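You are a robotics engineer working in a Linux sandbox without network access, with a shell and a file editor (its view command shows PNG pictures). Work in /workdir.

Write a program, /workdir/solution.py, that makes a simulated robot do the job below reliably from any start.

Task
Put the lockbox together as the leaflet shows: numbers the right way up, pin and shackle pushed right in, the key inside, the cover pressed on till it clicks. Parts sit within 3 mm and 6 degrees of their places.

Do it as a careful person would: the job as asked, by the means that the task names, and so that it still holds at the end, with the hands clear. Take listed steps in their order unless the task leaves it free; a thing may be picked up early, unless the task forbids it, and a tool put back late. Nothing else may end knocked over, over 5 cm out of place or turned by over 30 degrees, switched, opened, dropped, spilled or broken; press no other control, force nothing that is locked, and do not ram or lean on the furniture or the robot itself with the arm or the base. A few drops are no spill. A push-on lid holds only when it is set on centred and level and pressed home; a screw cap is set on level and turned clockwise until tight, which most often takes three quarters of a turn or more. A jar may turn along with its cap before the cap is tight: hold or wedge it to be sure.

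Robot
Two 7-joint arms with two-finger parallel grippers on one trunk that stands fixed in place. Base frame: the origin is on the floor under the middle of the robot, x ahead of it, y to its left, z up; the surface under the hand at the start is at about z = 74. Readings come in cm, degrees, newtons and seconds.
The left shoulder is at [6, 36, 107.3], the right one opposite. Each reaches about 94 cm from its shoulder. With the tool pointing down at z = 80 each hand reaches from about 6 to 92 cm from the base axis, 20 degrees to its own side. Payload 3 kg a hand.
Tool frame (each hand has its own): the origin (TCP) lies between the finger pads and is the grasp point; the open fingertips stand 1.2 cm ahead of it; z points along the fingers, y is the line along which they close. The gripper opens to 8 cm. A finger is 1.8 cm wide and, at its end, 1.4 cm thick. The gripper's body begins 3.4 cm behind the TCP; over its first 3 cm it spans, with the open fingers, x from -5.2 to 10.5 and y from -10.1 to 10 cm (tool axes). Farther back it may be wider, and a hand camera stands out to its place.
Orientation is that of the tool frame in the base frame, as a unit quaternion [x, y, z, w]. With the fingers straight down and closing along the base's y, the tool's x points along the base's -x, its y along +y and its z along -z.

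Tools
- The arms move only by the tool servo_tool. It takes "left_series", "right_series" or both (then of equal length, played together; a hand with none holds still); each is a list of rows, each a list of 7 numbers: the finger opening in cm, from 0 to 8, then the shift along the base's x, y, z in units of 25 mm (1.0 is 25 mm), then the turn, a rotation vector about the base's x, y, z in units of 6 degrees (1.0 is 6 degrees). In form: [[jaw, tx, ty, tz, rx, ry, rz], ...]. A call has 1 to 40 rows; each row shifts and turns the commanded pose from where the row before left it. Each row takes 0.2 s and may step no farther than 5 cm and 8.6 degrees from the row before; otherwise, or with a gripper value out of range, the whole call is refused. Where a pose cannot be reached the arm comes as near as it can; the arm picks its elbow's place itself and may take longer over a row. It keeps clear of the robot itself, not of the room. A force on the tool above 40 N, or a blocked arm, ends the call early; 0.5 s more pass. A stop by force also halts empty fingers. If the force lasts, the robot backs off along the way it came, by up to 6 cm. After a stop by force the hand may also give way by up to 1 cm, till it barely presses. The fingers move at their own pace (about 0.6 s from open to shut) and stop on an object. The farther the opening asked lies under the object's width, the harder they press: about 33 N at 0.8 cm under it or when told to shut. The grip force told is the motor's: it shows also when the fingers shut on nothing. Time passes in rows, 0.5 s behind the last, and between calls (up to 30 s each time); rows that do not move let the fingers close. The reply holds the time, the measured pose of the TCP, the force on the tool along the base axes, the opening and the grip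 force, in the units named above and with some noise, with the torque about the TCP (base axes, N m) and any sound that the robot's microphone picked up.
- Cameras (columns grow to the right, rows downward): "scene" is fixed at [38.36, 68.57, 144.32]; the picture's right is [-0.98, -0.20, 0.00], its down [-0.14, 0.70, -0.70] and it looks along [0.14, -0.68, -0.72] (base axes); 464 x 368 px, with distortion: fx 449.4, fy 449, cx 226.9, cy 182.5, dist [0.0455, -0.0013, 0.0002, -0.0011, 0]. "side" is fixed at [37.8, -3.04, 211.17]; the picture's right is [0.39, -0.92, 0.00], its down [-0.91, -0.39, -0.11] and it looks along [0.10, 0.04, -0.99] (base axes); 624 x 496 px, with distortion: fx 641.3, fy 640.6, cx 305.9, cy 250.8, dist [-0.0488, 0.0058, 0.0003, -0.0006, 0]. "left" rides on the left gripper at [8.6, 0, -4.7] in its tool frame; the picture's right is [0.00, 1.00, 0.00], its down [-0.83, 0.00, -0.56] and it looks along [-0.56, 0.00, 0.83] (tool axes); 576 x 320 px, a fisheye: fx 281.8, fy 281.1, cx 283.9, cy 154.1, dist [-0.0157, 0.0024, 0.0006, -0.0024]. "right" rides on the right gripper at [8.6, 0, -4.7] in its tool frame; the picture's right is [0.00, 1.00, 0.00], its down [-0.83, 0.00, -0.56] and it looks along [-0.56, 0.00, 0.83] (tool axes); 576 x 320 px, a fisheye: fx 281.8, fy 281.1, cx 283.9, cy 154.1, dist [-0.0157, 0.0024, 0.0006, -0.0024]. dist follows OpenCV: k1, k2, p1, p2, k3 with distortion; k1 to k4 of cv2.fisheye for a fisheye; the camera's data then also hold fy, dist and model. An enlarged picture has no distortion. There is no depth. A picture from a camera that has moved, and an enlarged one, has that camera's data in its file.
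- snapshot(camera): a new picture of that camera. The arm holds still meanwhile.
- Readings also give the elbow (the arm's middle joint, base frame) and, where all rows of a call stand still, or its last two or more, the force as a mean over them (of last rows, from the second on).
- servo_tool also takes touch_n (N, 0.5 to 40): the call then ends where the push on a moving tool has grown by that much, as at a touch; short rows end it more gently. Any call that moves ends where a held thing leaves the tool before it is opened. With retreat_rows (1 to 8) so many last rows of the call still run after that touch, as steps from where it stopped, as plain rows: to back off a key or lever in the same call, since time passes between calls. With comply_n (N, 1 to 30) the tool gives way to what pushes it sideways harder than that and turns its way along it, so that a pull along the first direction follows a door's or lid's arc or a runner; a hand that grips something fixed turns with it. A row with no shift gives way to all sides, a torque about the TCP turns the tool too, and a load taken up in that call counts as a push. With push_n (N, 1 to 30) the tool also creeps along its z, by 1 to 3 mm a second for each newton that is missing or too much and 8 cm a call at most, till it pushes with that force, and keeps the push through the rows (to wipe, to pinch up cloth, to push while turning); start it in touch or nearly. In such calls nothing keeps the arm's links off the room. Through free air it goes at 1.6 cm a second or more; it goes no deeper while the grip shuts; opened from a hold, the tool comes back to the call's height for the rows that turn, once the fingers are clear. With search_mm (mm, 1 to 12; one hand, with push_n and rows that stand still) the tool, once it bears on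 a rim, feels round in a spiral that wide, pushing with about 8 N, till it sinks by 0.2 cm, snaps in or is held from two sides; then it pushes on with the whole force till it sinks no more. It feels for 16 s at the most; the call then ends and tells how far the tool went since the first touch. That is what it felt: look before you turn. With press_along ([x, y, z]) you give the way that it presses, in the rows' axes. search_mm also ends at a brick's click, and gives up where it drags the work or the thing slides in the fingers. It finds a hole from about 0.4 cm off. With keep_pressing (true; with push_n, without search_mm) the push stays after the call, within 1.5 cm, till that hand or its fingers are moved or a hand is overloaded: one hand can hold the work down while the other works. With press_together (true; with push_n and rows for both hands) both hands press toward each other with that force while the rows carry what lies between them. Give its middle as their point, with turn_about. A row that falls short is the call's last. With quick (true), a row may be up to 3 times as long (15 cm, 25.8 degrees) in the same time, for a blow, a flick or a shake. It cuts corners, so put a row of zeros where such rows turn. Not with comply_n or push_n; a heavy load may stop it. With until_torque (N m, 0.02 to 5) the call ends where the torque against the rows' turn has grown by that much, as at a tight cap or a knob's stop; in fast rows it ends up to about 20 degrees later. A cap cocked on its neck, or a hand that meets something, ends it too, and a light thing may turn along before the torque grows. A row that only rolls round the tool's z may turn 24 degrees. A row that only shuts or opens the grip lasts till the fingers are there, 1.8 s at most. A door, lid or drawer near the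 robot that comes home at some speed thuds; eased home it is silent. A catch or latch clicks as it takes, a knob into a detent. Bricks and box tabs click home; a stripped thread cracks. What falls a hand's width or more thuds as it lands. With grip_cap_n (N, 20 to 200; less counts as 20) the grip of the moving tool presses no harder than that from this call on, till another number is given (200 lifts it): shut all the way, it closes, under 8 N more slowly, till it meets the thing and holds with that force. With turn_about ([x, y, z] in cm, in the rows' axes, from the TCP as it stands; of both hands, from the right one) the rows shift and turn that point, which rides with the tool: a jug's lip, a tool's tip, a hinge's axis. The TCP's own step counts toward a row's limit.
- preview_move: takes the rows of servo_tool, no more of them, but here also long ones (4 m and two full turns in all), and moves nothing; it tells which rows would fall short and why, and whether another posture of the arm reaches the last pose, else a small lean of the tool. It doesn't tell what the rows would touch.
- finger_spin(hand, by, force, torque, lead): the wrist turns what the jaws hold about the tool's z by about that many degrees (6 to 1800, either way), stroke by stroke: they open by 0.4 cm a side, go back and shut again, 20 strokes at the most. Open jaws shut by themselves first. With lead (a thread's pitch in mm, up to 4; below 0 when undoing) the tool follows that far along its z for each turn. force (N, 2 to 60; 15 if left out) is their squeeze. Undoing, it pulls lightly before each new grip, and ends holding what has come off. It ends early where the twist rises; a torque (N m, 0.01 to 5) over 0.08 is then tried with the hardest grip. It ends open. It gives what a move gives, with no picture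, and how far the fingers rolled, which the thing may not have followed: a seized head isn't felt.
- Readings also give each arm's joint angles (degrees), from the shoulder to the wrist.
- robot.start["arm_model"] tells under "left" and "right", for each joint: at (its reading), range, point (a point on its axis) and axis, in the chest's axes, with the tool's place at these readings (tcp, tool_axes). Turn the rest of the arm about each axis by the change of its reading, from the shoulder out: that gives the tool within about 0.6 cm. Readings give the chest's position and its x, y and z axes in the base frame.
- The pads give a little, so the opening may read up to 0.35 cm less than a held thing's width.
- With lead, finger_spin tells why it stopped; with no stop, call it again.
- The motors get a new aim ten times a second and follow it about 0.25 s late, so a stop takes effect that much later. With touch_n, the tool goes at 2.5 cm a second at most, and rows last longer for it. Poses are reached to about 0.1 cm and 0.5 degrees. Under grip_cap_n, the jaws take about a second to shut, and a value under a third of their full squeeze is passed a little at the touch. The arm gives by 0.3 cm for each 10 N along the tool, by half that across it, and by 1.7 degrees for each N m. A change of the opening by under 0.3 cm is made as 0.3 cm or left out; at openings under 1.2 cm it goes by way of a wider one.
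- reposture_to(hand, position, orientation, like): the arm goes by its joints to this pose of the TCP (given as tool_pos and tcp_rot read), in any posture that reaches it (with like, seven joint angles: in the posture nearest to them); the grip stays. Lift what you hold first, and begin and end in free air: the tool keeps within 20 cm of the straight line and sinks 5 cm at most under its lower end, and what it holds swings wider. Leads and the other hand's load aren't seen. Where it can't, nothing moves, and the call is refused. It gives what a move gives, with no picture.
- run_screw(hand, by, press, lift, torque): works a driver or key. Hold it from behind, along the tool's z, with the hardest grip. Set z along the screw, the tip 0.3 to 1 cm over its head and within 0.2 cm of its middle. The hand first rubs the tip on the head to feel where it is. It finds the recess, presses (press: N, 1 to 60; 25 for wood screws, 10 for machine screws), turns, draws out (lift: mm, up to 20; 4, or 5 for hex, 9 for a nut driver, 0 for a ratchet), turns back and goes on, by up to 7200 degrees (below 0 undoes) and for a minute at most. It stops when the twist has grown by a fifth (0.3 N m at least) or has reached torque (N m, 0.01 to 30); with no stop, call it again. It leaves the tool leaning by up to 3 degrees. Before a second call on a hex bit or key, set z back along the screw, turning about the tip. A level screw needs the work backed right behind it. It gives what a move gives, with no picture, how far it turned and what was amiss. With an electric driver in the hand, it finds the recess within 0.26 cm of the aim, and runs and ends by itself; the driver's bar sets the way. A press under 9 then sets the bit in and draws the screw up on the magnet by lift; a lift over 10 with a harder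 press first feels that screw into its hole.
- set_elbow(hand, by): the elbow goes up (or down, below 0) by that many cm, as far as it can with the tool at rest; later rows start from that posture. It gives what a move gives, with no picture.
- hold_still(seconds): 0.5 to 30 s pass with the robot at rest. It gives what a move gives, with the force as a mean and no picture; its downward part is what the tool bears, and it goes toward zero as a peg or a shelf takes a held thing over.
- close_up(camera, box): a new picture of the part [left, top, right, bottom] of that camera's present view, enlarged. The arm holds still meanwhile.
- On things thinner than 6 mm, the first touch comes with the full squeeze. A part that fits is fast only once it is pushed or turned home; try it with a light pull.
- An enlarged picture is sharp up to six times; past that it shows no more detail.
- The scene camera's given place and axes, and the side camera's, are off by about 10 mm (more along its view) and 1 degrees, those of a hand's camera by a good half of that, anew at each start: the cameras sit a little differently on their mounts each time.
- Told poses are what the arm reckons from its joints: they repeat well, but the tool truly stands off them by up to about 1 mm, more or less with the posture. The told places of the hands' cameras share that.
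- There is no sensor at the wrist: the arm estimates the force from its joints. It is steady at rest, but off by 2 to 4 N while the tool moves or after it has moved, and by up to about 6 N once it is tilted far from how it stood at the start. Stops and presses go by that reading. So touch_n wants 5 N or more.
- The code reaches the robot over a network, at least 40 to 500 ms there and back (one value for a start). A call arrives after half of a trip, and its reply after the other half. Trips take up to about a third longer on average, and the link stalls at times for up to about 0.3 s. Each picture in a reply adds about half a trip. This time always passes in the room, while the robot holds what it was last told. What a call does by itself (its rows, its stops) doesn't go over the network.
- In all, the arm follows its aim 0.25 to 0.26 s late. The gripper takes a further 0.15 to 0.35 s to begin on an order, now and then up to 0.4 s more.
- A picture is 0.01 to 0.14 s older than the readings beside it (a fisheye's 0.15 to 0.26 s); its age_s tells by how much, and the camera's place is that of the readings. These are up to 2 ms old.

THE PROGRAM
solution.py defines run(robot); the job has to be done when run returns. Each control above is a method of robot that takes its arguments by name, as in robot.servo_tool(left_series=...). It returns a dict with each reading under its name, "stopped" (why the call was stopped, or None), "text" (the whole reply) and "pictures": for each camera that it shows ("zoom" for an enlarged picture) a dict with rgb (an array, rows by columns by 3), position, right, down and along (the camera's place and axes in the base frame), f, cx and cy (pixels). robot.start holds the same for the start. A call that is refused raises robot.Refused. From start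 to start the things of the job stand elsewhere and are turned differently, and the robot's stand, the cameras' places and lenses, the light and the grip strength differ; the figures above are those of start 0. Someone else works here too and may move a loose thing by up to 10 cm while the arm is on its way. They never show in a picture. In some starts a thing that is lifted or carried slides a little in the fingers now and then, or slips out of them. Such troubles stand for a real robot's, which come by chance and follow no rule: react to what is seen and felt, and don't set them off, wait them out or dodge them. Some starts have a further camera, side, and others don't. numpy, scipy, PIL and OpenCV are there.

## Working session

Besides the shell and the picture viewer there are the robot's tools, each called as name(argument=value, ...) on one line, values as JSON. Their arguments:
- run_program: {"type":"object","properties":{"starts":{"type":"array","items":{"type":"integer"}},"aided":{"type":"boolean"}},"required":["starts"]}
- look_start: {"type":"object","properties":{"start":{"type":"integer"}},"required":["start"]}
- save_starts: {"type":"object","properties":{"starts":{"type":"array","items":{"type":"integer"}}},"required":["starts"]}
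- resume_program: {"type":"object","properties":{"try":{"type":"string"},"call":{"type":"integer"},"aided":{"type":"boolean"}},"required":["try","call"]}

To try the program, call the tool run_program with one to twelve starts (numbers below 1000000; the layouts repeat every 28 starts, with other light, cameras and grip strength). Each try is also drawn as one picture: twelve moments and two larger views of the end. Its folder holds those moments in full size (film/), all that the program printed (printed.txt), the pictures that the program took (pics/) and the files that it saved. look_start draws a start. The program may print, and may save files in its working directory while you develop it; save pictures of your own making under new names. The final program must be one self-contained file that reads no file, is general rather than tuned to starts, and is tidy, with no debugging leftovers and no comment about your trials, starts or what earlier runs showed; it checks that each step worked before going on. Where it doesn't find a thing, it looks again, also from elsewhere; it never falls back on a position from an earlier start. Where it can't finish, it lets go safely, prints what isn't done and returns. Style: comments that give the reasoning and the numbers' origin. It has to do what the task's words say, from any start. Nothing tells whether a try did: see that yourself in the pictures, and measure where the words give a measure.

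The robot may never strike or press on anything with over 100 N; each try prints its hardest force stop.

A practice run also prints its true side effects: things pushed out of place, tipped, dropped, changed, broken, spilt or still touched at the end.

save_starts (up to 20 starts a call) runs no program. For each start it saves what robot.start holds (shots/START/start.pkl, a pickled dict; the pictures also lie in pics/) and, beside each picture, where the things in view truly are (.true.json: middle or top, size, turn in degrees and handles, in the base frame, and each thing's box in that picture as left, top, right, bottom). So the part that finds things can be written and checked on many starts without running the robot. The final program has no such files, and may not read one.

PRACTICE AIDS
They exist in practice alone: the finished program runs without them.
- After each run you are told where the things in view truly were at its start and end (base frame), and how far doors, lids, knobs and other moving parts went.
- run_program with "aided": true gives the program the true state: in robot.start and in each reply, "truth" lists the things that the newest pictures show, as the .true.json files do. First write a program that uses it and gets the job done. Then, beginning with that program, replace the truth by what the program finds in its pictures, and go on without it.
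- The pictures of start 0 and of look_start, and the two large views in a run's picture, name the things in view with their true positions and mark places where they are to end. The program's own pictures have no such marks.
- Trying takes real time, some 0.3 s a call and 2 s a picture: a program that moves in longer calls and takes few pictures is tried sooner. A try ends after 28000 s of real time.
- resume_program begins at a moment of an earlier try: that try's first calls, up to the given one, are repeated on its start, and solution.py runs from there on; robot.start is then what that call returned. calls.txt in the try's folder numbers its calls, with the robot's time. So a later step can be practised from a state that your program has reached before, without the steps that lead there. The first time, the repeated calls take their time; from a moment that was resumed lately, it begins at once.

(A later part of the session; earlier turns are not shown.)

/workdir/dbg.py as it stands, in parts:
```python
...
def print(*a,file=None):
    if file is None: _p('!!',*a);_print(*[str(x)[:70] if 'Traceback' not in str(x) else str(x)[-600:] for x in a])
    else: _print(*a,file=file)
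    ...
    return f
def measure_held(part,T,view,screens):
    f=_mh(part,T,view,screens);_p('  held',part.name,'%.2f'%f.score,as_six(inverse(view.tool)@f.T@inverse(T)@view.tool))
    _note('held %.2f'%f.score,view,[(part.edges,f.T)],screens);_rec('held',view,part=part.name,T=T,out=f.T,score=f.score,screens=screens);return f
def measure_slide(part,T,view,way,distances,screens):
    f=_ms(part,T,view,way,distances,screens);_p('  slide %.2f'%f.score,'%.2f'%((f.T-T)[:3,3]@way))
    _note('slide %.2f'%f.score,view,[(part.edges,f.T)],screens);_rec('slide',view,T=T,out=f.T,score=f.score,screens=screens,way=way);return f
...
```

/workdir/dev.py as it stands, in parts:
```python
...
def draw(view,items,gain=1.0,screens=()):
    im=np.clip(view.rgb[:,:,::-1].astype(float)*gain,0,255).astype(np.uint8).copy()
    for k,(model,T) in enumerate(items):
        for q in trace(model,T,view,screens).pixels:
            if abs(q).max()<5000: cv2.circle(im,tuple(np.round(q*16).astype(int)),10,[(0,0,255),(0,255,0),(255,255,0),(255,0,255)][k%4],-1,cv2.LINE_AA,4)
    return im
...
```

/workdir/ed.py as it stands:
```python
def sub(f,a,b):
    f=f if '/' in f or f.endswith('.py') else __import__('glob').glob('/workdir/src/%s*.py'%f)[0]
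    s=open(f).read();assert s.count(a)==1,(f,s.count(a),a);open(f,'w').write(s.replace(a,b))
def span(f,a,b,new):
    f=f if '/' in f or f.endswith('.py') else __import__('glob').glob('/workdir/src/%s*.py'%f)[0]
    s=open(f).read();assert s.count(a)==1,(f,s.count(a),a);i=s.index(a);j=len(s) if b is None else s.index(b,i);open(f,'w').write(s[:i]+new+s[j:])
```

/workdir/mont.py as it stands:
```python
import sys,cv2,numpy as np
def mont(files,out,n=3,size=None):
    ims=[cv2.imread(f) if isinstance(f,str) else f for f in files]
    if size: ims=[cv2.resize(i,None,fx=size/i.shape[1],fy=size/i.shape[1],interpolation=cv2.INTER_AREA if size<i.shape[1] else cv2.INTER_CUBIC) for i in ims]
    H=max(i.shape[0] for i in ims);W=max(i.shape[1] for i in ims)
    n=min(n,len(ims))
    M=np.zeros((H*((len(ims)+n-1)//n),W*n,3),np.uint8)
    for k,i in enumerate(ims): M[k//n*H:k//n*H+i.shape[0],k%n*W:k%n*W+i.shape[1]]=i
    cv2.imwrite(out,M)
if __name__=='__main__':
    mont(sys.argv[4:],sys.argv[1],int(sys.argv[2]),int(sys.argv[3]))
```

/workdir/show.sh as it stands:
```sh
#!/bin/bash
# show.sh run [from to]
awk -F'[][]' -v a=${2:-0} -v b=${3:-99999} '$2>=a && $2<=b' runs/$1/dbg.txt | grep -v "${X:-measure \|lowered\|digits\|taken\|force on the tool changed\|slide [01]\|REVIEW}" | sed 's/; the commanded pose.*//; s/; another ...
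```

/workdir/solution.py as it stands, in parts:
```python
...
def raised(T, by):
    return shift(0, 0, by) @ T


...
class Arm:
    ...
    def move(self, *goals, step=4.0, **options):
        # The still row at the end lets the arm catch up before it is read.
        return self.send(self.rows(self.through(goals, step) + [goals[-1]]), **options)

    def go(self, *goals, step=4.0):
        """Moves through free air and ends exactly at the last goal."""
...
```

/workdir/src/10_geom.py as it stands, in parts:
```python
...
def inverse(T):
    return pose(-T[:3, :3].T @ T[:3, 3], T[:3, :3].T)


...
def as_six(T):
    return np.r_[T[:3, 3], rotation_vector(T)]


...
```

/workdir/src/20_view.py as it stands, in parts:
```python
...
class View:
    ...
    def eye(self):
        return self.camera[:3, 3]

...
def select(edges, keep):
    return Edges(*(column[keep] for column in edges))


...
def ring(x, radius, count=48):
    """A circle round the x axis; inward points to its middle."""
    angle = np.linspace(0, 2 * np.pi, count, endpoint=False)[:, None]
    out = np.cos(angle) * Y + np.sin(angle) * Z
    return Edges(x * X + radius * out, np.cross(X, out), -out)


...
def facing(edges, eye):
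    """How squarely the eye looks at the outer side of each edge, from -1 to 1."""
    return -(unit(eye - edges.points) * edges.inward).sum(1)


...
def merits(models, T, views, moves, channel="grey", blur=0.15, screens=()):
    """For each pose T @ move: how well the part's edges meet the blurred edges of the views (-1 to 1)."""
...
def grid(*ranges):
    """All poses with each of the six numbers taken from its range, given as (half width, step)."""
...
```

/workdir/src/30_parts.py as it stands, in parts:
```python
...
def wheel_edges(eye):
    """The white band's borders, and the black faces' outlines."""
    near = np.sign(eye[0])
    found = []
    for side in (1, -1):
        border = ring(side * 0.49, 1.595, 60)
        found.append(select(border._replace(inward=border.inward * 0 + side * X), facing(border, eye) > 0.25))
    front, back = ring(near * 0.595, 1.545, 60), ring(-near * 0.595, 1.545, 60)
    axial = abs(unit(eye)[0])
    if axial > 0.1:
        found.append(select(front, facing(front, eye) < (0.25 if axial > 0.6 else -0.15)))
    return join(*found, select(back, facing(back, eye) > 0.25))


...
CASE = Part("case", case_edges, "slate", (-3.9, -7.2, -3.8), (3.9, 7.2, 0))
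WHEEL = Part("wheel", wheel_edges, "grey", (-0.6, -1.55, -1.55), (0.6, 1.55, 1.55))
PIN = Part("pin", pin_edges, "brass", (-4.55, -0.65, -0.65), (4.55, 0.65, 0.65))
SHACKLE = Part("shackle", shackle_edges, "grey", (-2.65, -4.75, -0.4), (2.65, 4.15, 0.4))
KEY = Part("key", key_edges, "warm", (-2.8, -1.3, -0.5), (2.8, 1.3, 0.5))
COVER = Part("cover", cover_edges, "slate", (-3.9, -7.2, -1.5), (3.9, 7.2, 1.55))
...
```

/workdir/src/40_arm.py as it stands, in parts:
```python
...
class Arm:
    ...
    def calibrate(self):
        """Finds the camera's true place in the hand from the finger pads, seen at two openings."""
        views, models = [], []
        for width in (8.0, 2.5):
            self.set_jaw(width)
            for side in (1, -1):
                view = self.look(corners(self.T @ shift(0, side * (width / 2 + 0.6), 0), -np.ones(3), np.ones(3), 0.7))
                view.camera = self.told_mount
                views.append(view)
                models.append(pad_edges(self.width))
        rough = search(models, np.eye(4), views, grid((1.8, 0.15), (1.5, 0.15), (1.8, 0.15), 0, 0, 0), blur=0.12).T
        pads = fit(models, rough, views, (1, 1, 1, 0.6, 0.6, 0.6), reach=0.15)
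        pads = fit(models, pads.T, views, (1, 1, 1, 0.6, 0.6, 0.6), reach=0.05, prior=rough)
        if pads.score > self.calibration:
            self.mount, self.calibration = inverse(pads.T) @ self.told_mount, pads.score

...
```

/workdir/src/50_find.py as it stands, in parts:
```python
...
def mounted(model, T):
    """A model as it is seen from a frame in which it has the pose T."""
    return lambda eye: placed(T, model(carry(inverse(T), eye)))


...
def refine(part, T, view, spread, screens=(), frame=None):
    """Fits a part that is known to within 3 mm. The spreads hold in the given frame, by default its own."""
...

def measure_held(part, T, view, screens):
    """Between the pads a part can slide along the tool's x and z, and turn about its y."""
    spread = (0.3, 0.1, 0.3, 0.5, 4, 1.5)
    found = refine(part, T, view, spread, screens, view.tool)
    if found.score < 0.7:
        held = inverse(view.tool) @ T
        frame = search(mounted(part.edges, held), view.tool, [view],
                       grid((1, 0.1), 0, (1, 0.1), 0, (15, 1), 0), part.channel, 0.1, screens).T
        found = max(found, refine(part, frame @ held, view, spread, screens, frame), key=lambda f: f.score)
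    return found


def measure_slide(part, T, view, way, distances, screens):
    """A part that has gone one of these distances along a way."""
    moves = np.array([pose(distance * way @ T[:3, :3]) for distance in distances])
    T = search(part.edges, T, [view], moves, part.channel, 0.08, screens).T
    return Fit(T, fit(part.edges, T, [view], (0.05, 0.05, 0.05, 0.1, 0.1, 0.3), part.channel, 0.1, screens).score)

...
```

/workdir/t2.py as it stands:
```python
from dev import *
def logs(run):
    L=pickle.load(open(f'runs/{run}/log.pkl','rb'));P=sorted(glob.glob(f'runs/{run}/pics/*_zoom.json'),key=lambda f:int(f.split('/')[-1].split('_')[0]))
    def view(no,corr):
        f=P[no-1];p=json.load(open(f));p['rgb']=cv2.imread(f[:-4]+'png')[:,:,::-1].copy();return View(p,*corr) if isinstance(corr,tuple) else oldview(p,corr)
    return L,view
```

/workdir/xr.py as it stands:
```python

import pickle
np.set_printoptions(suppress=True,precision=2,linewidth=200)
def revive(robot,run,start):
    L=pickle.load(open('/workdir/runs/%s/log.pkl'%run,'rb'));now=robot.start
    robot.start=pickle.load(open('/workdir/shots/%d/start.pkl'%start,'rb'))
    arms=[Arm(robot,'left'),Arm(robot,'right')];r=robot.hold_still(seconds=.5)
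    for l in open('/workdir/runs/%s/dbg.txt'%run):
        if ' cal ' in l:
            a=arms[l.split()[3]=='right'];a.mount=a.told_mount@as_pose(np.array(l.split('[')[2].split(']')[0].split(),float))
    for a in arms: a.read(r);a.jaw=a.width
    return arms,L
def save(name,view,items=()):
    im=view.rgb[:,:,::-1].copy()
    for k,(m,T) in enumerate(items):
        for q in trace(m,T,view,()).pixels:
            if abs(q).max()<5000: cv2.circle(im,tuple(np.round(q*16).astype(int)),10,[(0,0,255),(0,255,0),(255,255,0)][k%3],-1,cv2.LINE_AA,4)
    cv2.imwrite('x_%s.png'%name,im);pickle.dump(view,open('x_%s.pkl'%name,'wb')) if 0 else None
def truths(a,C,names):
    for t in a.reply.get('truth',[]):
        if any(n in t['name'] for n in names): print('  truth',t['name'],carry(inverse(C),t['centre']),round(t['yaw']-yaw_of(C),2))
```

View /workdir/v/m.png

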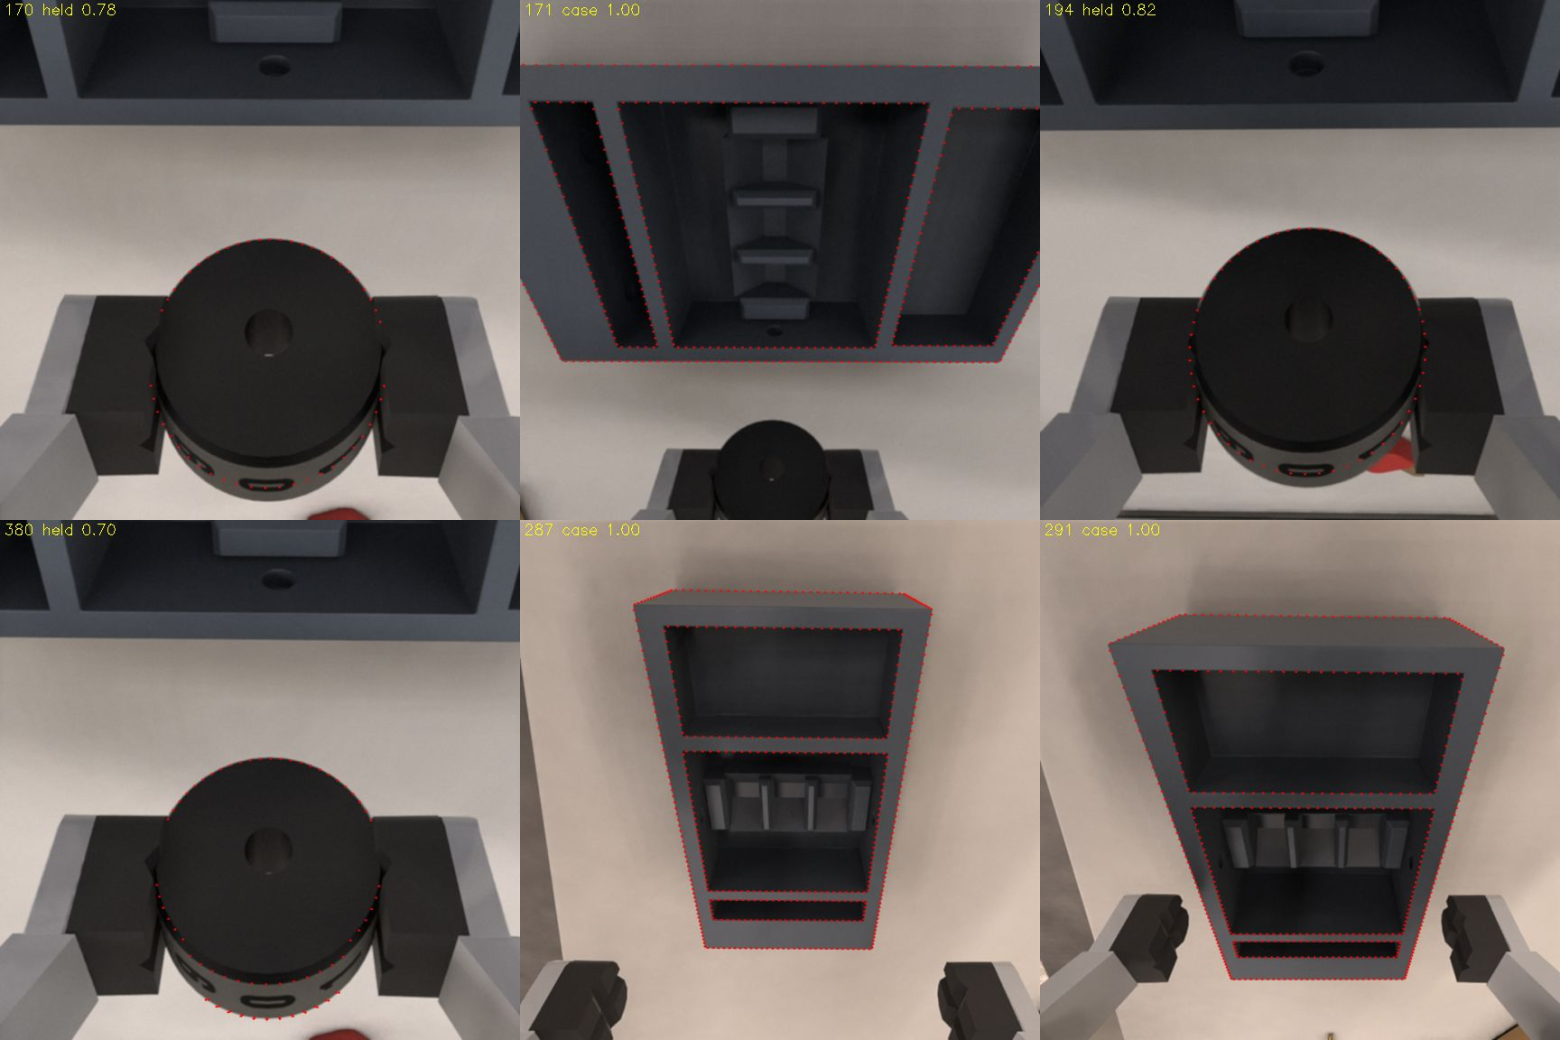

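```bash
cd /workdir; cat > h1.py <<'E'
from t2 import *
import sys,os
P={p.name:p for p in (CASE,WHEEL,PIN,SHACKLE,KEY,COVER)}
for r in sorted(glob.glob('runs/0[3-9]*/log.pkl')):
    run=r.split('/')[1]
    if len(sys.argv)>2 and run<sys.argv[2]: continue
    try: L,view=logs(run)
    except Exception as e: continue
    for e in L:
        if isinstance(e,dict) and e.get('kind')=='held' and e['part']==sys.argv[1] and isinstance(e['corr'],tuple):
            v=view(e['no'],e['corr']);part=P[e['part']]
            f=measure_held(part,e['T'],v,e['screens'])
            d=lambda T:as_six(inverse(v.tool)@T@inverse(e['T'])@v.tool).round(2)
            print(run,e['call'],'old %.2f'%e['score'],d(e['out'])[[0,2,3,4]],'new %.2f'%f.score,d(f.T))
            cv2.imwrite('v/h_%s_%d.jpg'%(run,e['call']),draw(v,[(part.edges,f.T)],1.3,e['screens']))
E
python3 - <<'E'
from ed import *
sub('30','''    for side in (1, -1):
        border = ring(side * 0.49, 1.595, 60)
        found.append(select(border._replace(inward=border.inward * 0 + side * X), facing(border, eye) > 0.25))
''','''    for side in (1, -1):
        border = ring(side * 0.49, 1.595, 60)
        # Seen at a flat angle, the band hides the far black face and meets the background itself.
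        black = (side == near) | (facing(border, eye) > 0.5)
        found.append(select(border._replace(inward=black[:, None] * side * X), facing(border, eye) > 0.2))
''')
sub('30','select(back, facing(back, eye) > 0.25))','select(back, facing(back, eye) > 0.5))')
E
export OMP_NUM_THREADS=1; python3 h1.py wheel | cut -c1-140
```

```text
033_start0 106 old 0.77 [-0.05 -0.05  0.   -0.44] new 0.86 [-0.07 -0.   -0.04  0.   -0.16  0.16]
033_start0 210 old 0.81 [ 0.02 -0.02  0.   -0.54] new 0.87 [ 0.03 -0.01 -0.02  0.   -0.59  0.04]
033_start0 221 old 0.81 [-0.    0.    0.    0.03] new 0.87 [ 0.   -0.   -0.   -0.   -0.03  0.03]
033_start0 234 old 0.83 [-0.   -0.07 -0.    0.12] new 0.88 [ 0.    0.   -0.07 -0.    0.04  0.01]
033_start0 316 old 0.57 [ 0.19  0.03 -0.    5.48] new 0.72 [ 0.07  0.01  0.06  0.05 11.03  0.45]
033_start0 328 old 0.68 [ 0.   -0.01  0.    0.08] new 0.73 [-0.02 -0.    0.01  0.    0.35  0.3 ]
033_start0 339 old 0.64 [-0.02  0.02  0.    0.37] new 0.72 [-0.01 -0.    0.01  0.    0.07  0.02]
033_start1 110 old 0.80 [ 0.05 -0.02  0.    0.04] new 0.88 [ 0.03 -0.01 -0.01  0.    0.28  0.31]
033_start1 147 old 0.84 [ 0.01 -0.02  0.   -0.47] new 0.78 [-0.04 -0.    0.01  0.    0.31  0.31]
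033_start1 188 old 0.80 [ 0.17 -0.12 -0.   -0.03] new 0.90 [ 0.16  0.01 -0.11 -0.    0.2  -0.25]
033_start3 112 old 1.00 [-0.04 -0.    0.   -0.57] new 0.83 [-0.03 -0.01 -0.01  0.   -0.67 -0.11]
033_start3 145 old 1.00 [ 0.09  0.01  0.   -0.22] new 0.83 [ 0.1  -0.    0.01  0.   -0.33  0.05]
033_start3 184 old 0.78 [-0.04 -0.01  0.   -0.41] new 0.87 [-0.08 -0.    0.01  0.    0.03  0.12]
033_start5 110 old 0.81 [ 0.04 -0.03  0.   -0.51] new 0.82 [-0.   -0.    0.    0.    0.12  0.  ]
033_start5 150 old 0.66 [ 0.04 -0.04 -0.   -0.2 ] new 0.73 [ 0.06  0.   -0.05 -0.   -0.33 -0.42]
033_start5 184 old 0.72 [ 0.02  0.    0.   -0.42] new 0.76 [ 0.02 -0.   -0.    0.   -0.51 -0.31]
034_start2 108 old 0.69 [ 0.07 -0.04  0.   -0.15] new 0.86 [ 0.06 -0.01 -0.03  0.   -0.01 -0.25]
034_start2 147 old 0.70 [ 0.07 -0.04  0.   -0.64] new 0.87 [ 0.06 -0.   -0.03  0.   -0.54  0.02]
034_start2 202 old 0.72 [ 0.06 -0.02  0.   -0.19] new 0.90 [ 0.05 -0.01 -0.01  0.   -0.07 -0.08]
034_start5 170 old 0.78 [ 0.18 -0.28 -0.03  7.11] new 0.82 [-0.02  0.   -0.02 -0.    0.2   0.02]
034_start5 181 old 0.78 [ 0.   -0.01 -0.   -0.2 ] new 0.71 [ 0.    0.   -0.01 -0.   -0.15 -0.23]
034_start5 194 old 0.82 [ 0.28  0.04 -0.    1.35] new 0.78 [ 0.28  0.    0.04 -0.    1.35 -0.19]
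034_start5 380 old 0.70 [ 0.01 -0.01  0.   -0.64] new 0.82 [-0.04 -0.    0.02  0.    0.04  0.07]
034_start5 502 old 0.58 [ 0.07 -0.01 -0.   -0.62] new 0.72 [ 0.08  0.   -0.01 -0.   -0.65 -0.01]
034_start5 540 old 0.61 [-0.1   0.    0.   -0.35] new 0.71 [-0.1  -0.01 -0.    0.   -0.43 -0.41]
```

```bash
cd /workdir; python3 mont.py v/m.png 3 520 v/h_033_start0_316.jpg v/h_033_start0_210.jpg v/h_033_start1_188.jpg v/h_033_start3_112.jpg v/h_034_start5_540.jpg v/h_033_start5_150.jpg; W=120 ./show.sh 033_start0 190 345 | head -30
```

```text
[190] 279s PLAN wheel 2 : wheel at [ 49.8 -18. ] -166, right arm, cost 0.3 (grip 0 lean 0) 
[210] 307s   held wheel 0.81 [ 0.02 -0.01 -0.02  0.   -0.54  0.03]
[221] 318s   held wheel 0.81 [-0.   -0.    0.    0.    0.03  0.02]
[234] 332s   held wheel 0.83 [-0.    0.   -0.07 -0.    0.12  0.02]
[242] 340s !! the wheel 2 doesn't go in; looking again
[295] 404s SURVEY case(36.1 -6.0 -1) cover(53.2 33.0 -177) key(45.3 4.3 173) pin(60.7 -18.2 -94) shackle(77.3 -18.9 -67)
[295] 404s PLAN wheel 2 : wheel at [ 50.1 -18.7] 13, right arm, cost 0.3 (grip 0 lean 0) 
[300] 429s PLAN wheel 2 : wheel at [ 49.9 -18.6] -166, right arm, cost 0.3 (grip 0 lean 0) 
[316] 450s   held wheel 0.57 [ 0.19  0.01  0.03 -0.    5.48  0.21]
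[328] 463s   held wheel 0.68 [ 0.    0.   -0.01  0.    0.08  0.46]
[339] 474s   held wheel 0.64 [-0.02 -0.    0.02  0.    0.37  0.31]
```

View /workdir/v/m.png

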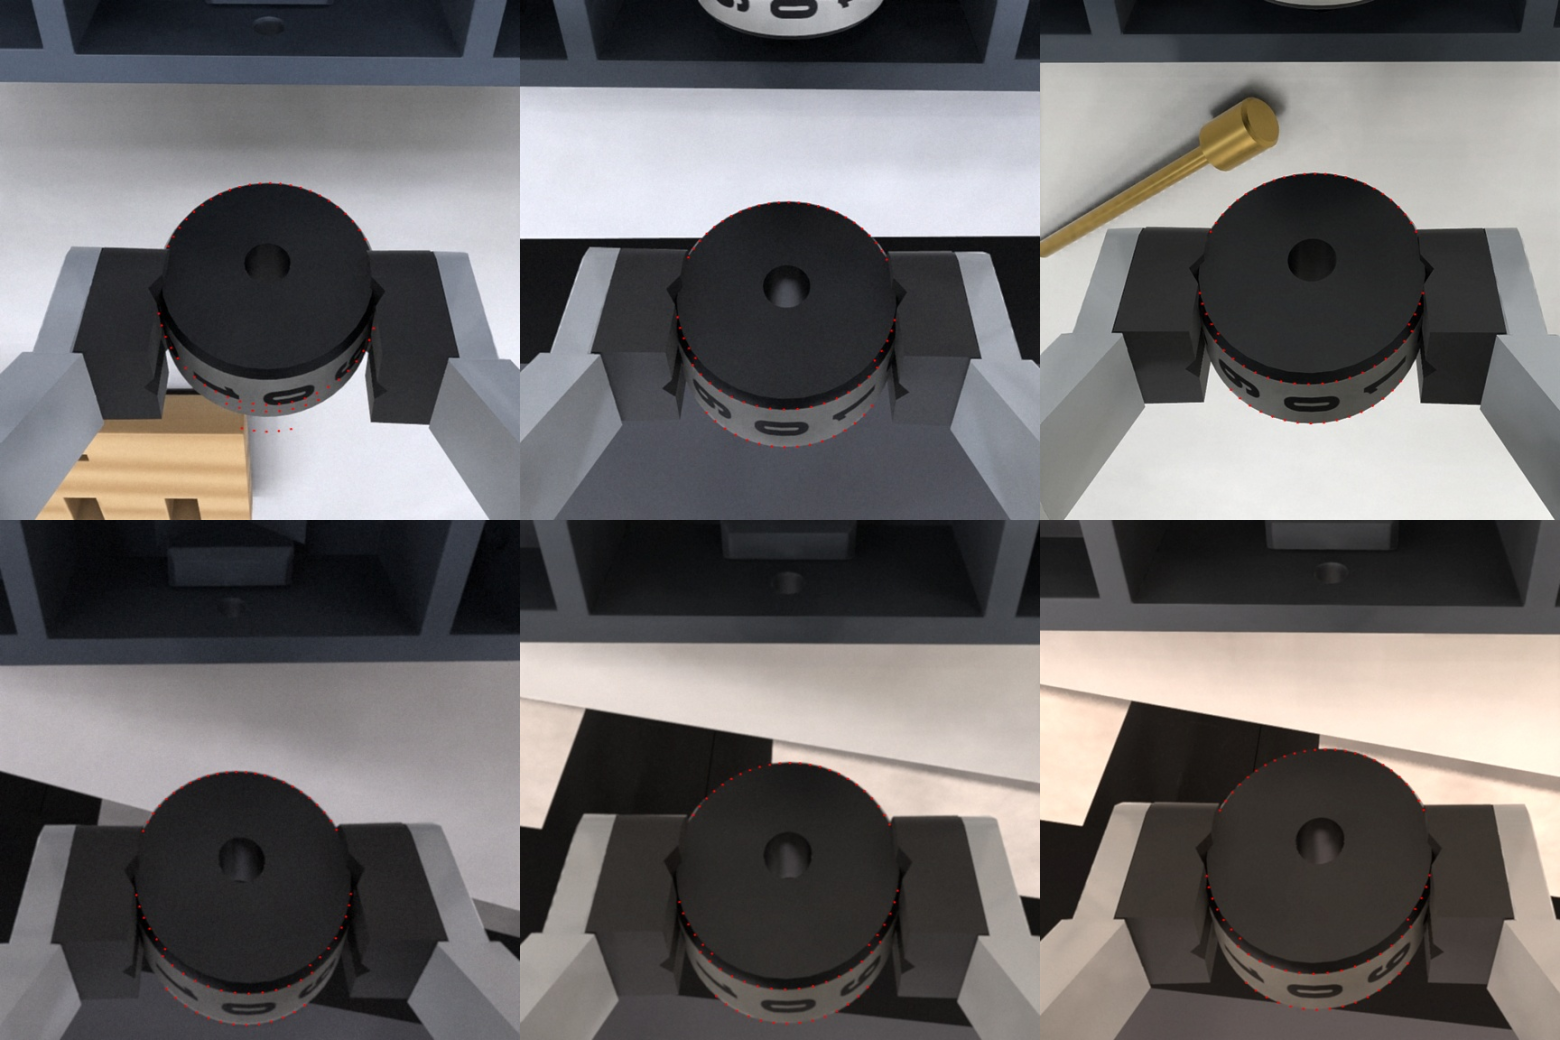

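```bash
cd /workdir; python3 - <<'E'
from ed import *
span('50','def measure_held(','def measure_slide(','''def measure_held(part, T, view, screens):
    """Between the pads a part can slide along the tool's x and z and turn about its y; the shackle's
    legs can also slide each by itself. Of two fits that are about as good, the smaller slide is believed."""
    held, roll = inverse(view.tool) @ T, part is SHACKLE
    model = mounted(part.edges, held)

    def best(moves, blur):
        slides = np.linalg.norm(moves[:, :3, 3], axis=1) + 2 * np.linalg.norm(moves[:, :3, :3] - np.eye(3), axis=(1, 2))
        return (merits(model, view.tool, [view], moves, part.channel, blur, screens) - 0.1 * slides).argmax()

    moves = grid((0.8, 0.08), 0, (1, 0.1), (6 * roll, 2), (12, 1), 0)
    fits = [refine(part, frame @ held, view, (0.2, 0.1, 0.2, 0.5 + 2 * roll, 2, 1.5), screens, frame)
            for frame in (view.tool, view.tool @ moves[best(moves, 0.07)])]
    return fits[best(np.array([inverse(view.tool) @ found.T @ inverse(held) for found in fits]), 0.04)]


''')
E
export OMP_NUM_THREADS=1; for p in wheel shackle; do python3 h1.py $p | cut -c1-140 | grep -v "033_start[13]" > v/o_$p.txt & done; wait; cat v/o_wheel.txt v/o_shackle.txt
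```

```text
033_start0 106 old 0.77 [-0.05 -0.05  0.   -0.44] new 0.86 [-0.06 -0.   -0.04 -0.   -0.28  0.17]
033_start0 210 old 0.81 [ 0.02 -0.02  0.   -0.54] new 0.87 [ 0.03 -0.01 -0.02  0.   -0.57  0.04]
033_start0 221 old 0.81 [-0.    0.    0.    0.03] new 0.87 [ 0.   -0.   -0.   -0.   -0.03  0.03]
033_start0 234 old 0.83 [-0.   -0.07 -0.    0.12] new 0.88 [ 0.    0.   -0.07 -0.    0.04  0.01]
033_start0 316 old 0.57 [ 0.19  0.03 -0.    5.48] new 0.89 [ 0.03 -0.    0.29  0.    0.03  0.01]
033_start0 328 old 0.68 [ 0.   -0.01  0.    0.08] new 0.86 [-0.12  0.    0.02  0.   11.74  0.02]
033_start0 339 old 0.64 [-0.02  0.02  0.    0.37] new 0.86 [-0.13 -0.01  0.03 -0.01 11.65 -0.07]
033_start5 110 old 0.81 [ 0.04 -0.03  0.   -0.51] new 0.82 [-0.   -0.    0.    0.    0.12 -0.02]
033_start5 150 old 0.66 [ 0.04 -0.04 -0.   -0.2 ] new 0.60 [ 0.52  0.01 -0.21 -0.02  1.4  -0.51]
033_start5 184 old 0.72 [ 0.02  0.    0.   -0.42] new 0.76 [ 0.04 -0.   -0.01 -0.   -0.51 -0.21]
034_start2 108 old 0.69 [ 0.07 -0.04  0.   -0.15] new 0.86 [ 0.06 -0.01 -0.03  0.   -0.   -0.25]
034_start2 147 old 0.70 [ 0.07 -0.04  0.   -0.64] new 0.87 [ 0.06 -0.   -0.03  0.   -0.5   0.01]
034_start2 202 old 0.72 [ 0.06 -0.02  0.   -0.19] new 0.90 [ 0.05 -0.   -0.01  0.   -0.07 -0.08]
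034_start5 170 old 0.78 [ 0.18 -0.28 -0.03  7.11] new 0.82 [-0.02  0.   -0.02 -0.    0.19  0.02]
034_start5 181 old 0.78 [ 0.   -0.01 -0.   -0.2 ] new 0.71 [ 0.    0.   -0.   -0.   -0.08 -0.23]
034_start5 194 old 0.82 [ 0.28  0.04 -0.    1.35] new 0.88 [ 0.25  0.    0.06 -0.01  2.26 -0.22]
034_start5 380 old 0.70 [ 0.01 -0.01  0.   -0.64] new 0.82 [-0.04 -0.    0.02  0.    0.04  0.07]
034_start5 502 old 0.58 [ 0.07 -0.01 -0.   -0.62] new 0.65 [ 0.3   0.01 -0.09 -0.    0.08  0.03]
034_start5 540 old 0.61 [-0.1   0.    0.   -0.35] new 0.74 [-0.   -0.02 -0.05  0.   -1.31  0.21]
033_start5 283 old 0.93 [ 0.13 -0.04  0.09 -0.04] new 0.93 [ 0.13 -0.   -0.04  0.22 -0.06 -1.65]
033_start5 298 old 0.94 [ 0.12 -0.03  0.16 -0.55] new 0.93 [ 0.12 -0.   -0.03  0.39 -0.57 -1.16]
033_start5 314 old 0.59 [-0.    0.16  0.22 -2.77] new 0.91 [ 0.08  0.06  0.18  5.28 -2.41  0.13]
034_start2 275 old 0.81 [ 0.02 -0.   -0.02 -0.42] new 0.81 [ 0.02 -0.01 -0.   -0.05 -0.42  0.5 ]
034_start5 714 old 0.95 [ 0.03 -0.01  0.1  -0.44] new 0.95 [ 0.03 -0.   -0.01  0.2  -0.44  0.02]
034_start5 732 old 0.56 [-0.13  0.19  0.2  -2.16] new 0.97 [-0.02  0.08  0.21  5.71 -1.76  0.5 ]
```

```bash
cd /workdir; python3 - <<'E'
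from ed import *
span('50','def measure_held(','def measure_slide(','''def measure_held(part, T, view, screens):
    """Between the pads a part can slide along the tool's x and z and turn about its y; the shackle's
    legs can also slide each by itself. Of two fits that are about as good, the smaller slide is believed."""
    held, roll = inverse(view.tool) @ T, part is SHACKLE

    def doubt(moves):
        return 0.1 * np.linalg.norm((moves - np.eye(4)) * (2, 2, 2, 1), axis=(-2, -1))

    moves = grid((0.8, 0.08), 0, (1, 0.1), (6 * roll, 2), (12, 1), 0)
    merit = merits(mounted(part.edges, held), view.tool, [view], moves, part.channel, 0.07, screens) - doubt(moves)
    fits = [refine(part, frame @ held, view, (0.2, 0.1, 0.2, 0.5 + 2 * roll, 2, 1.5), screens, frame)
            for frame in (view.tool, view.tool @ moves[merit.argmax()])]
    return max(fits, key=lambda found: found.score - doubt(inverse(view.tool) @ found.T @ inverse(held)))


''')
E
export OMP_NUM_THREADS=1; (python3 h1.py wheel > v/o_a.txt &  for p in shackle pin key cover; do python3 h1.py $p; done > v/o_b.txt; wait); cat v/o_a.txt v/o_b.txt | cut -c4-125
cat > exp.py <<'E'
def run(robot):
    (b,a),L=revive(robot,'034_start2',2);a.jaw=2
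    T=a.T
    for k in range(3):
        s=a.move(raised(T,-6),step=.12,touch_n=6);print(a.T[2,3],s,a.force)
        a.go(T,step=1)
E
cat src/[0-7]*.py xr.py exp.py > solution.py
```

```text
_start0 106 old 0.77 [-0.05 -0.05  0.   -0.44] new 0.86 [-0.06 -0.   -0.04 -0.   -0.28  0.17]
_start0 210 old 0.81 [ 0.02 -0.02  0.   -0.54] new 0.87 [ 0.03 -0.01 -0.02  0.   -0.56  0.04]
_start0 221 old 0.81 [-0.    0.    0.    0.03] new 0.87 [ 0.   -0.   -0.   -0.   -0.03  0.03]
_start0 234 old 0.83 [-0.   -0.07 -0.    0.12] new 0.88 [ 0.01  0.   -0.07 -0.   -0.    0.01]
_start0 316 old 0.57 [ 0.19  0.03 -0.    5.48] new 0.89 [ 0.03 -0.    0.29  0.   -0.02  0.01]
_start0 328 old 0.68 [ 0.   -0.01  0.    0.08] new 0.92 [-0.22  0.01  0.07 -0.02 12.53 -0.18]
_start0 339 old 0.64 [-0.02  0.02  0.    0.37] new 0.94 [-0.22 -0.01  0.08 -0.01 12.45 -0.08]
_start1 110 old 0.80 [ 0.05 -0.02  0.    0.04] new 0.90 [ 0.04 -0.01 -0.02  0.    0.16  0.31]
_start1 147 old 0.84 [ 0.01 -0.02  0.   -0.47] new 0.78 [-0.04 -0.    0.01  0.    0.3   0.32]
_start1 188 old 0.80 [ 0.17 -0.12 -0.   -0.03] new 0.90 [ 0.15  0.01 -0.11 -0.    0.22 -0.25]
_start3 112 old 1.00 [-0.04 -0.    0.   -0.57] new 0.83 [-0.03 -0.01 -0.01  0.   -0.69 -0.1 ]
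_start3 145 old 1.00 [ 0.09  0.01  0.   -0.22] new 0.83 [ 0.1  -0.    0.01  0.   -0.3   0.05]
_start3 184 old 0.78 [-0.04 -0.01  0.   -0.41] new 0.87 [-0.07 -0.    0.01 -0.   -0.05  0.13]
_start5 110 old 0.81 [ 0.04 -0.03  0.   -0.51] new 0.90 [-0.03 -0.01 -0.15 -0.01 11.53 -0.09]
_start5 150 old 0.66 [ 0.04 -0.04 -0.   -0.2 ] new 0.73 [ 0.06  0.   -0.05 -0.   -0.3  -0.45]
_start5 184 old 0.72 [ 0.02  0.    0.   -0.42] new 0.76 [ 0.02 -0.   -0.    0.   -0.47 -0.32]
_start2 108 old 0.69 [ 0.07 -0.04  0.   -0.15] new 0.86 [ 0.06 -0.01 -0.03  0.   -0.   -0.25]
_start2 147 old 0.70 [ 0.07 -0.04  0.   -0.64] new 0.87 [ 0.06 -0.   -0.03  0.   -0.5   0.01]
_start2 202 old 0.72 [ 0.06 -0.02  0.   -0.19] new 0.90 [ 0.05 -0.   -0.01  0.   -0.07 -0.08]
_start5 170 old 0.78 [ 0.18 -0.28 -0.03  7.11] new 0.82 [-0.02  0.   -0.02 -0.    0.19  0.02]
_start5 181 old 0.78 [ 0.   -0.01 -0.   -0.2 ] new 0.79 [-0.03  0.    0.02 -0.01  0.56 -0.29]
_start5 194 old 0.82 [ 0.28  0.04 -0.    1.35] new 0.75 [ 0.29  0.    0.03 -0.    1.14 -0.16]
_start5 380 old 0.70 [ 0.01 -0.01  0.   -0.64] new 0.82 [-0.04 -0.    0.02  0.    0.04  0.07]
_start5 502 old 0.58 [ 0.07 -0.01 -0.   -0.62] new 0.72 [ 0.07  0.01 -0.01 -0.   -0.59 -0.04]
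_start5 540 old 0.61 [-0.1   0.    0.   -0.35] new 0.74 [-0.   -0.02 -0.05  0.   -1.31  0.21]
_start5 283 old 0.93 [ 0.13 -0.04  0.09 -0.04] new 0.93 [ 0.13 -0.   -0.04  0.22 -0.06 -1.65]
_start5 298 old 0.94 [ 0.12 -0.03  0.16 -0.55] new 0.93 [ 0.12 -0.   -0.03  0.39 -0.57 -1.16]
_start5 314 old 0.59 [-0.    0.16  0.22 -2.77] new 0.92 [ 0.09  0.08  0.19  5.76 -2.46  0.09]
_start2 275 old 0.81 [ 0.02 -0.   -0.02 -0.42] new 0.81 [ 0.02 -0.01 -0.   -0.05 -0.42  0.5 ]
_start5 714 old 0.95 [ 0.03 -0.01  0.1  -0.44] new 0.95 [ 0.03 -0.   -0.01  0.2  -0.44  0.02]
_start5 732 old 0.56 [-0.13  0.19  0.2  -2.16] new 0.97 [-0.02  0.08  0.21  5.71 -1.76  0.5 ]
_start1 259 old 0.95 [ 0.01 -0.01  0.    1.02] new 0.95 [ 0.01 -0.   -0.01  0.    0.89 -0.26]
_start3 216 old 0.94 [ 0.1  -0.05 -0.   -0.19] new 0.95 [ 0.1   0.01 -0.05 -0.   -0.08 -0.39]
_start5 217 old 0.94 [ 0.11 -0.04  0.   -0.41] new 0.94 [ 0.1  -0.01 -0.04  0.   -0.24  0.28]
_start2 236 old 0.96 [ 0.02 -0.05 -0.    1.37] new 0.95 [ 0.02 -0.01 -0.05 -0.    1.1   0.39]
_start5 577 old 0.92 [ 0.08 -0.02  0.   -0.39] new 0.94 [ 0.1  -0.01 -0.02 -0.01 -1.35  0.48]
_start2 324 old 0.91 [ 0.07 -0.11 -0.16 -0.38] new 0.89 [ 0.05 -0.01 -0.09 -0.09  0.07 -0.18]
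_start2 357 old 1.00 [0.02 0.58 0.3  0.26] new 1.00 [ 0.02 -0.    0.58  0.3   0.26 -0.08]
_start2 370 old 1.00 [ 0.   -0.02 -0.57  0.23] new 1.00 [ 0.    0.01 -0.02 -0.57  0.23  0.08]
_start2 383 old 0.99 [-0.01  0.01  0.18  0.02] new 0.99 [-0.01 -0.01  0.01  0.18  0.02 -0.01]
_start2 475 old 1.00 [ 0.05  0.03 -0.02 -0.24] new 1.00 [ 0.05  0.01  0.03 -0.02 -0.24  0.1 ]
_start2 486 old 0.99 [-0.    0.    0.23  0.01] new 0.99 [-0.   -0.    0.    0.23  0.01 -0.  ]
_start2 497 old 0.99 [-0.   -0.01 -0.03  0.06] new 0.99 [-0.    0.01 -0.01 -0.03  0.06 -0.04]
_start2 510 old 0.99 [ 0.    0.   -0.02  0.  ] new 0.99 [ 0.   -0.    0.   -0.02  0.   -0.02]
```

resume_program(try="034_start2", call=61)

```text
start 2: the program ran to its end; ended at 95 s after 11 calls; force stops 0; side effects: none; picture: runs/037_start2/film.png
truly, at the start (base frame, cm): lockbox case middle [64.4, 7.2, 75.9], turned -59.0 degrees; number wheel middle [37.1, 3.4, 75.5], turned -150.0 degrees; number wheel middle [50.9, 9.8, 75.5], turned -157.0 degrees; number wheel middle [41.7, -15.0, 75.5], turned 178.0 degrees; axle pin middle [54.8, -28.9, 74.5], turned 93.0 degrees; steel shackle middle [70.5, -12.2, 76.2], turned -99.0 degrees; door key middle [50.3, 16.5, 74.5], turned 67.0 degrees; lockbox cover middle [63.4, 20.9, 75.2], turned 79.0 degrees; cover rest block middle [62.0, 34.0, 75.2], turned -90.0 degrees; wheel holder middle [56.0, -10.0, 74.8], turned -90.0 degrees; shackle block middle [69.2, -12.0, 74.9], turned -99.0 degrees; leaflet middle [88.7, 14.2, 87.3], turned -93.0 degrees
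truly, at the end (base frame, cm): lockbox case middle [64.4, 7.2, 75.9], turned -59.0 degrees; number wheel middle [37.1, 3.4, 75.5], turned -150.0 degrees; number wheel middle [50.9, 9.8, 75.5], turned -157.0 degrees; number wheel middle [41.7, -15.0, 75.5], turned 178.0 degrees; axle pin middle [54.8, -28.9, 74.5], turned 93.0 degrees; steel shackle middle [70.5, -12.2, 76.2], turned -99.0 degrees; door key middle [50.3, 16.5, 74.5], turned 67.0 degrees; lockbox cover middle [63.4, 20.9, 75.2], turned 79.0 degrees; wheel holder middle [56.0, -10.0, 74.8], turned -90.0 degrees; shackle block middle [69.2, -12.0, 74.9], turned -99.0 degrees; cover rest block middle [62.0, 34.0, 75.2], turned -90.0 degrees
75.2 stopped in row 27 (right hand): the force on the tool changed by as much as was asked; the commanded pose now lies on the row's line, as far along as the tool got [ 0.5 -0.5  0.5]
75.21 stopped in row 27 (right hand): the force on the tool changed by as much as was asked; the commanded pose now lies on the row's line, as far along as the tool got [0.7 0.  0.3]
75.23 stopped in row 28 (right hand): the force on the tool changed by as much as was asked; the commanded pose now lies on the row's line, as far along as the tool got [-0.4  0.   0.4]
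```

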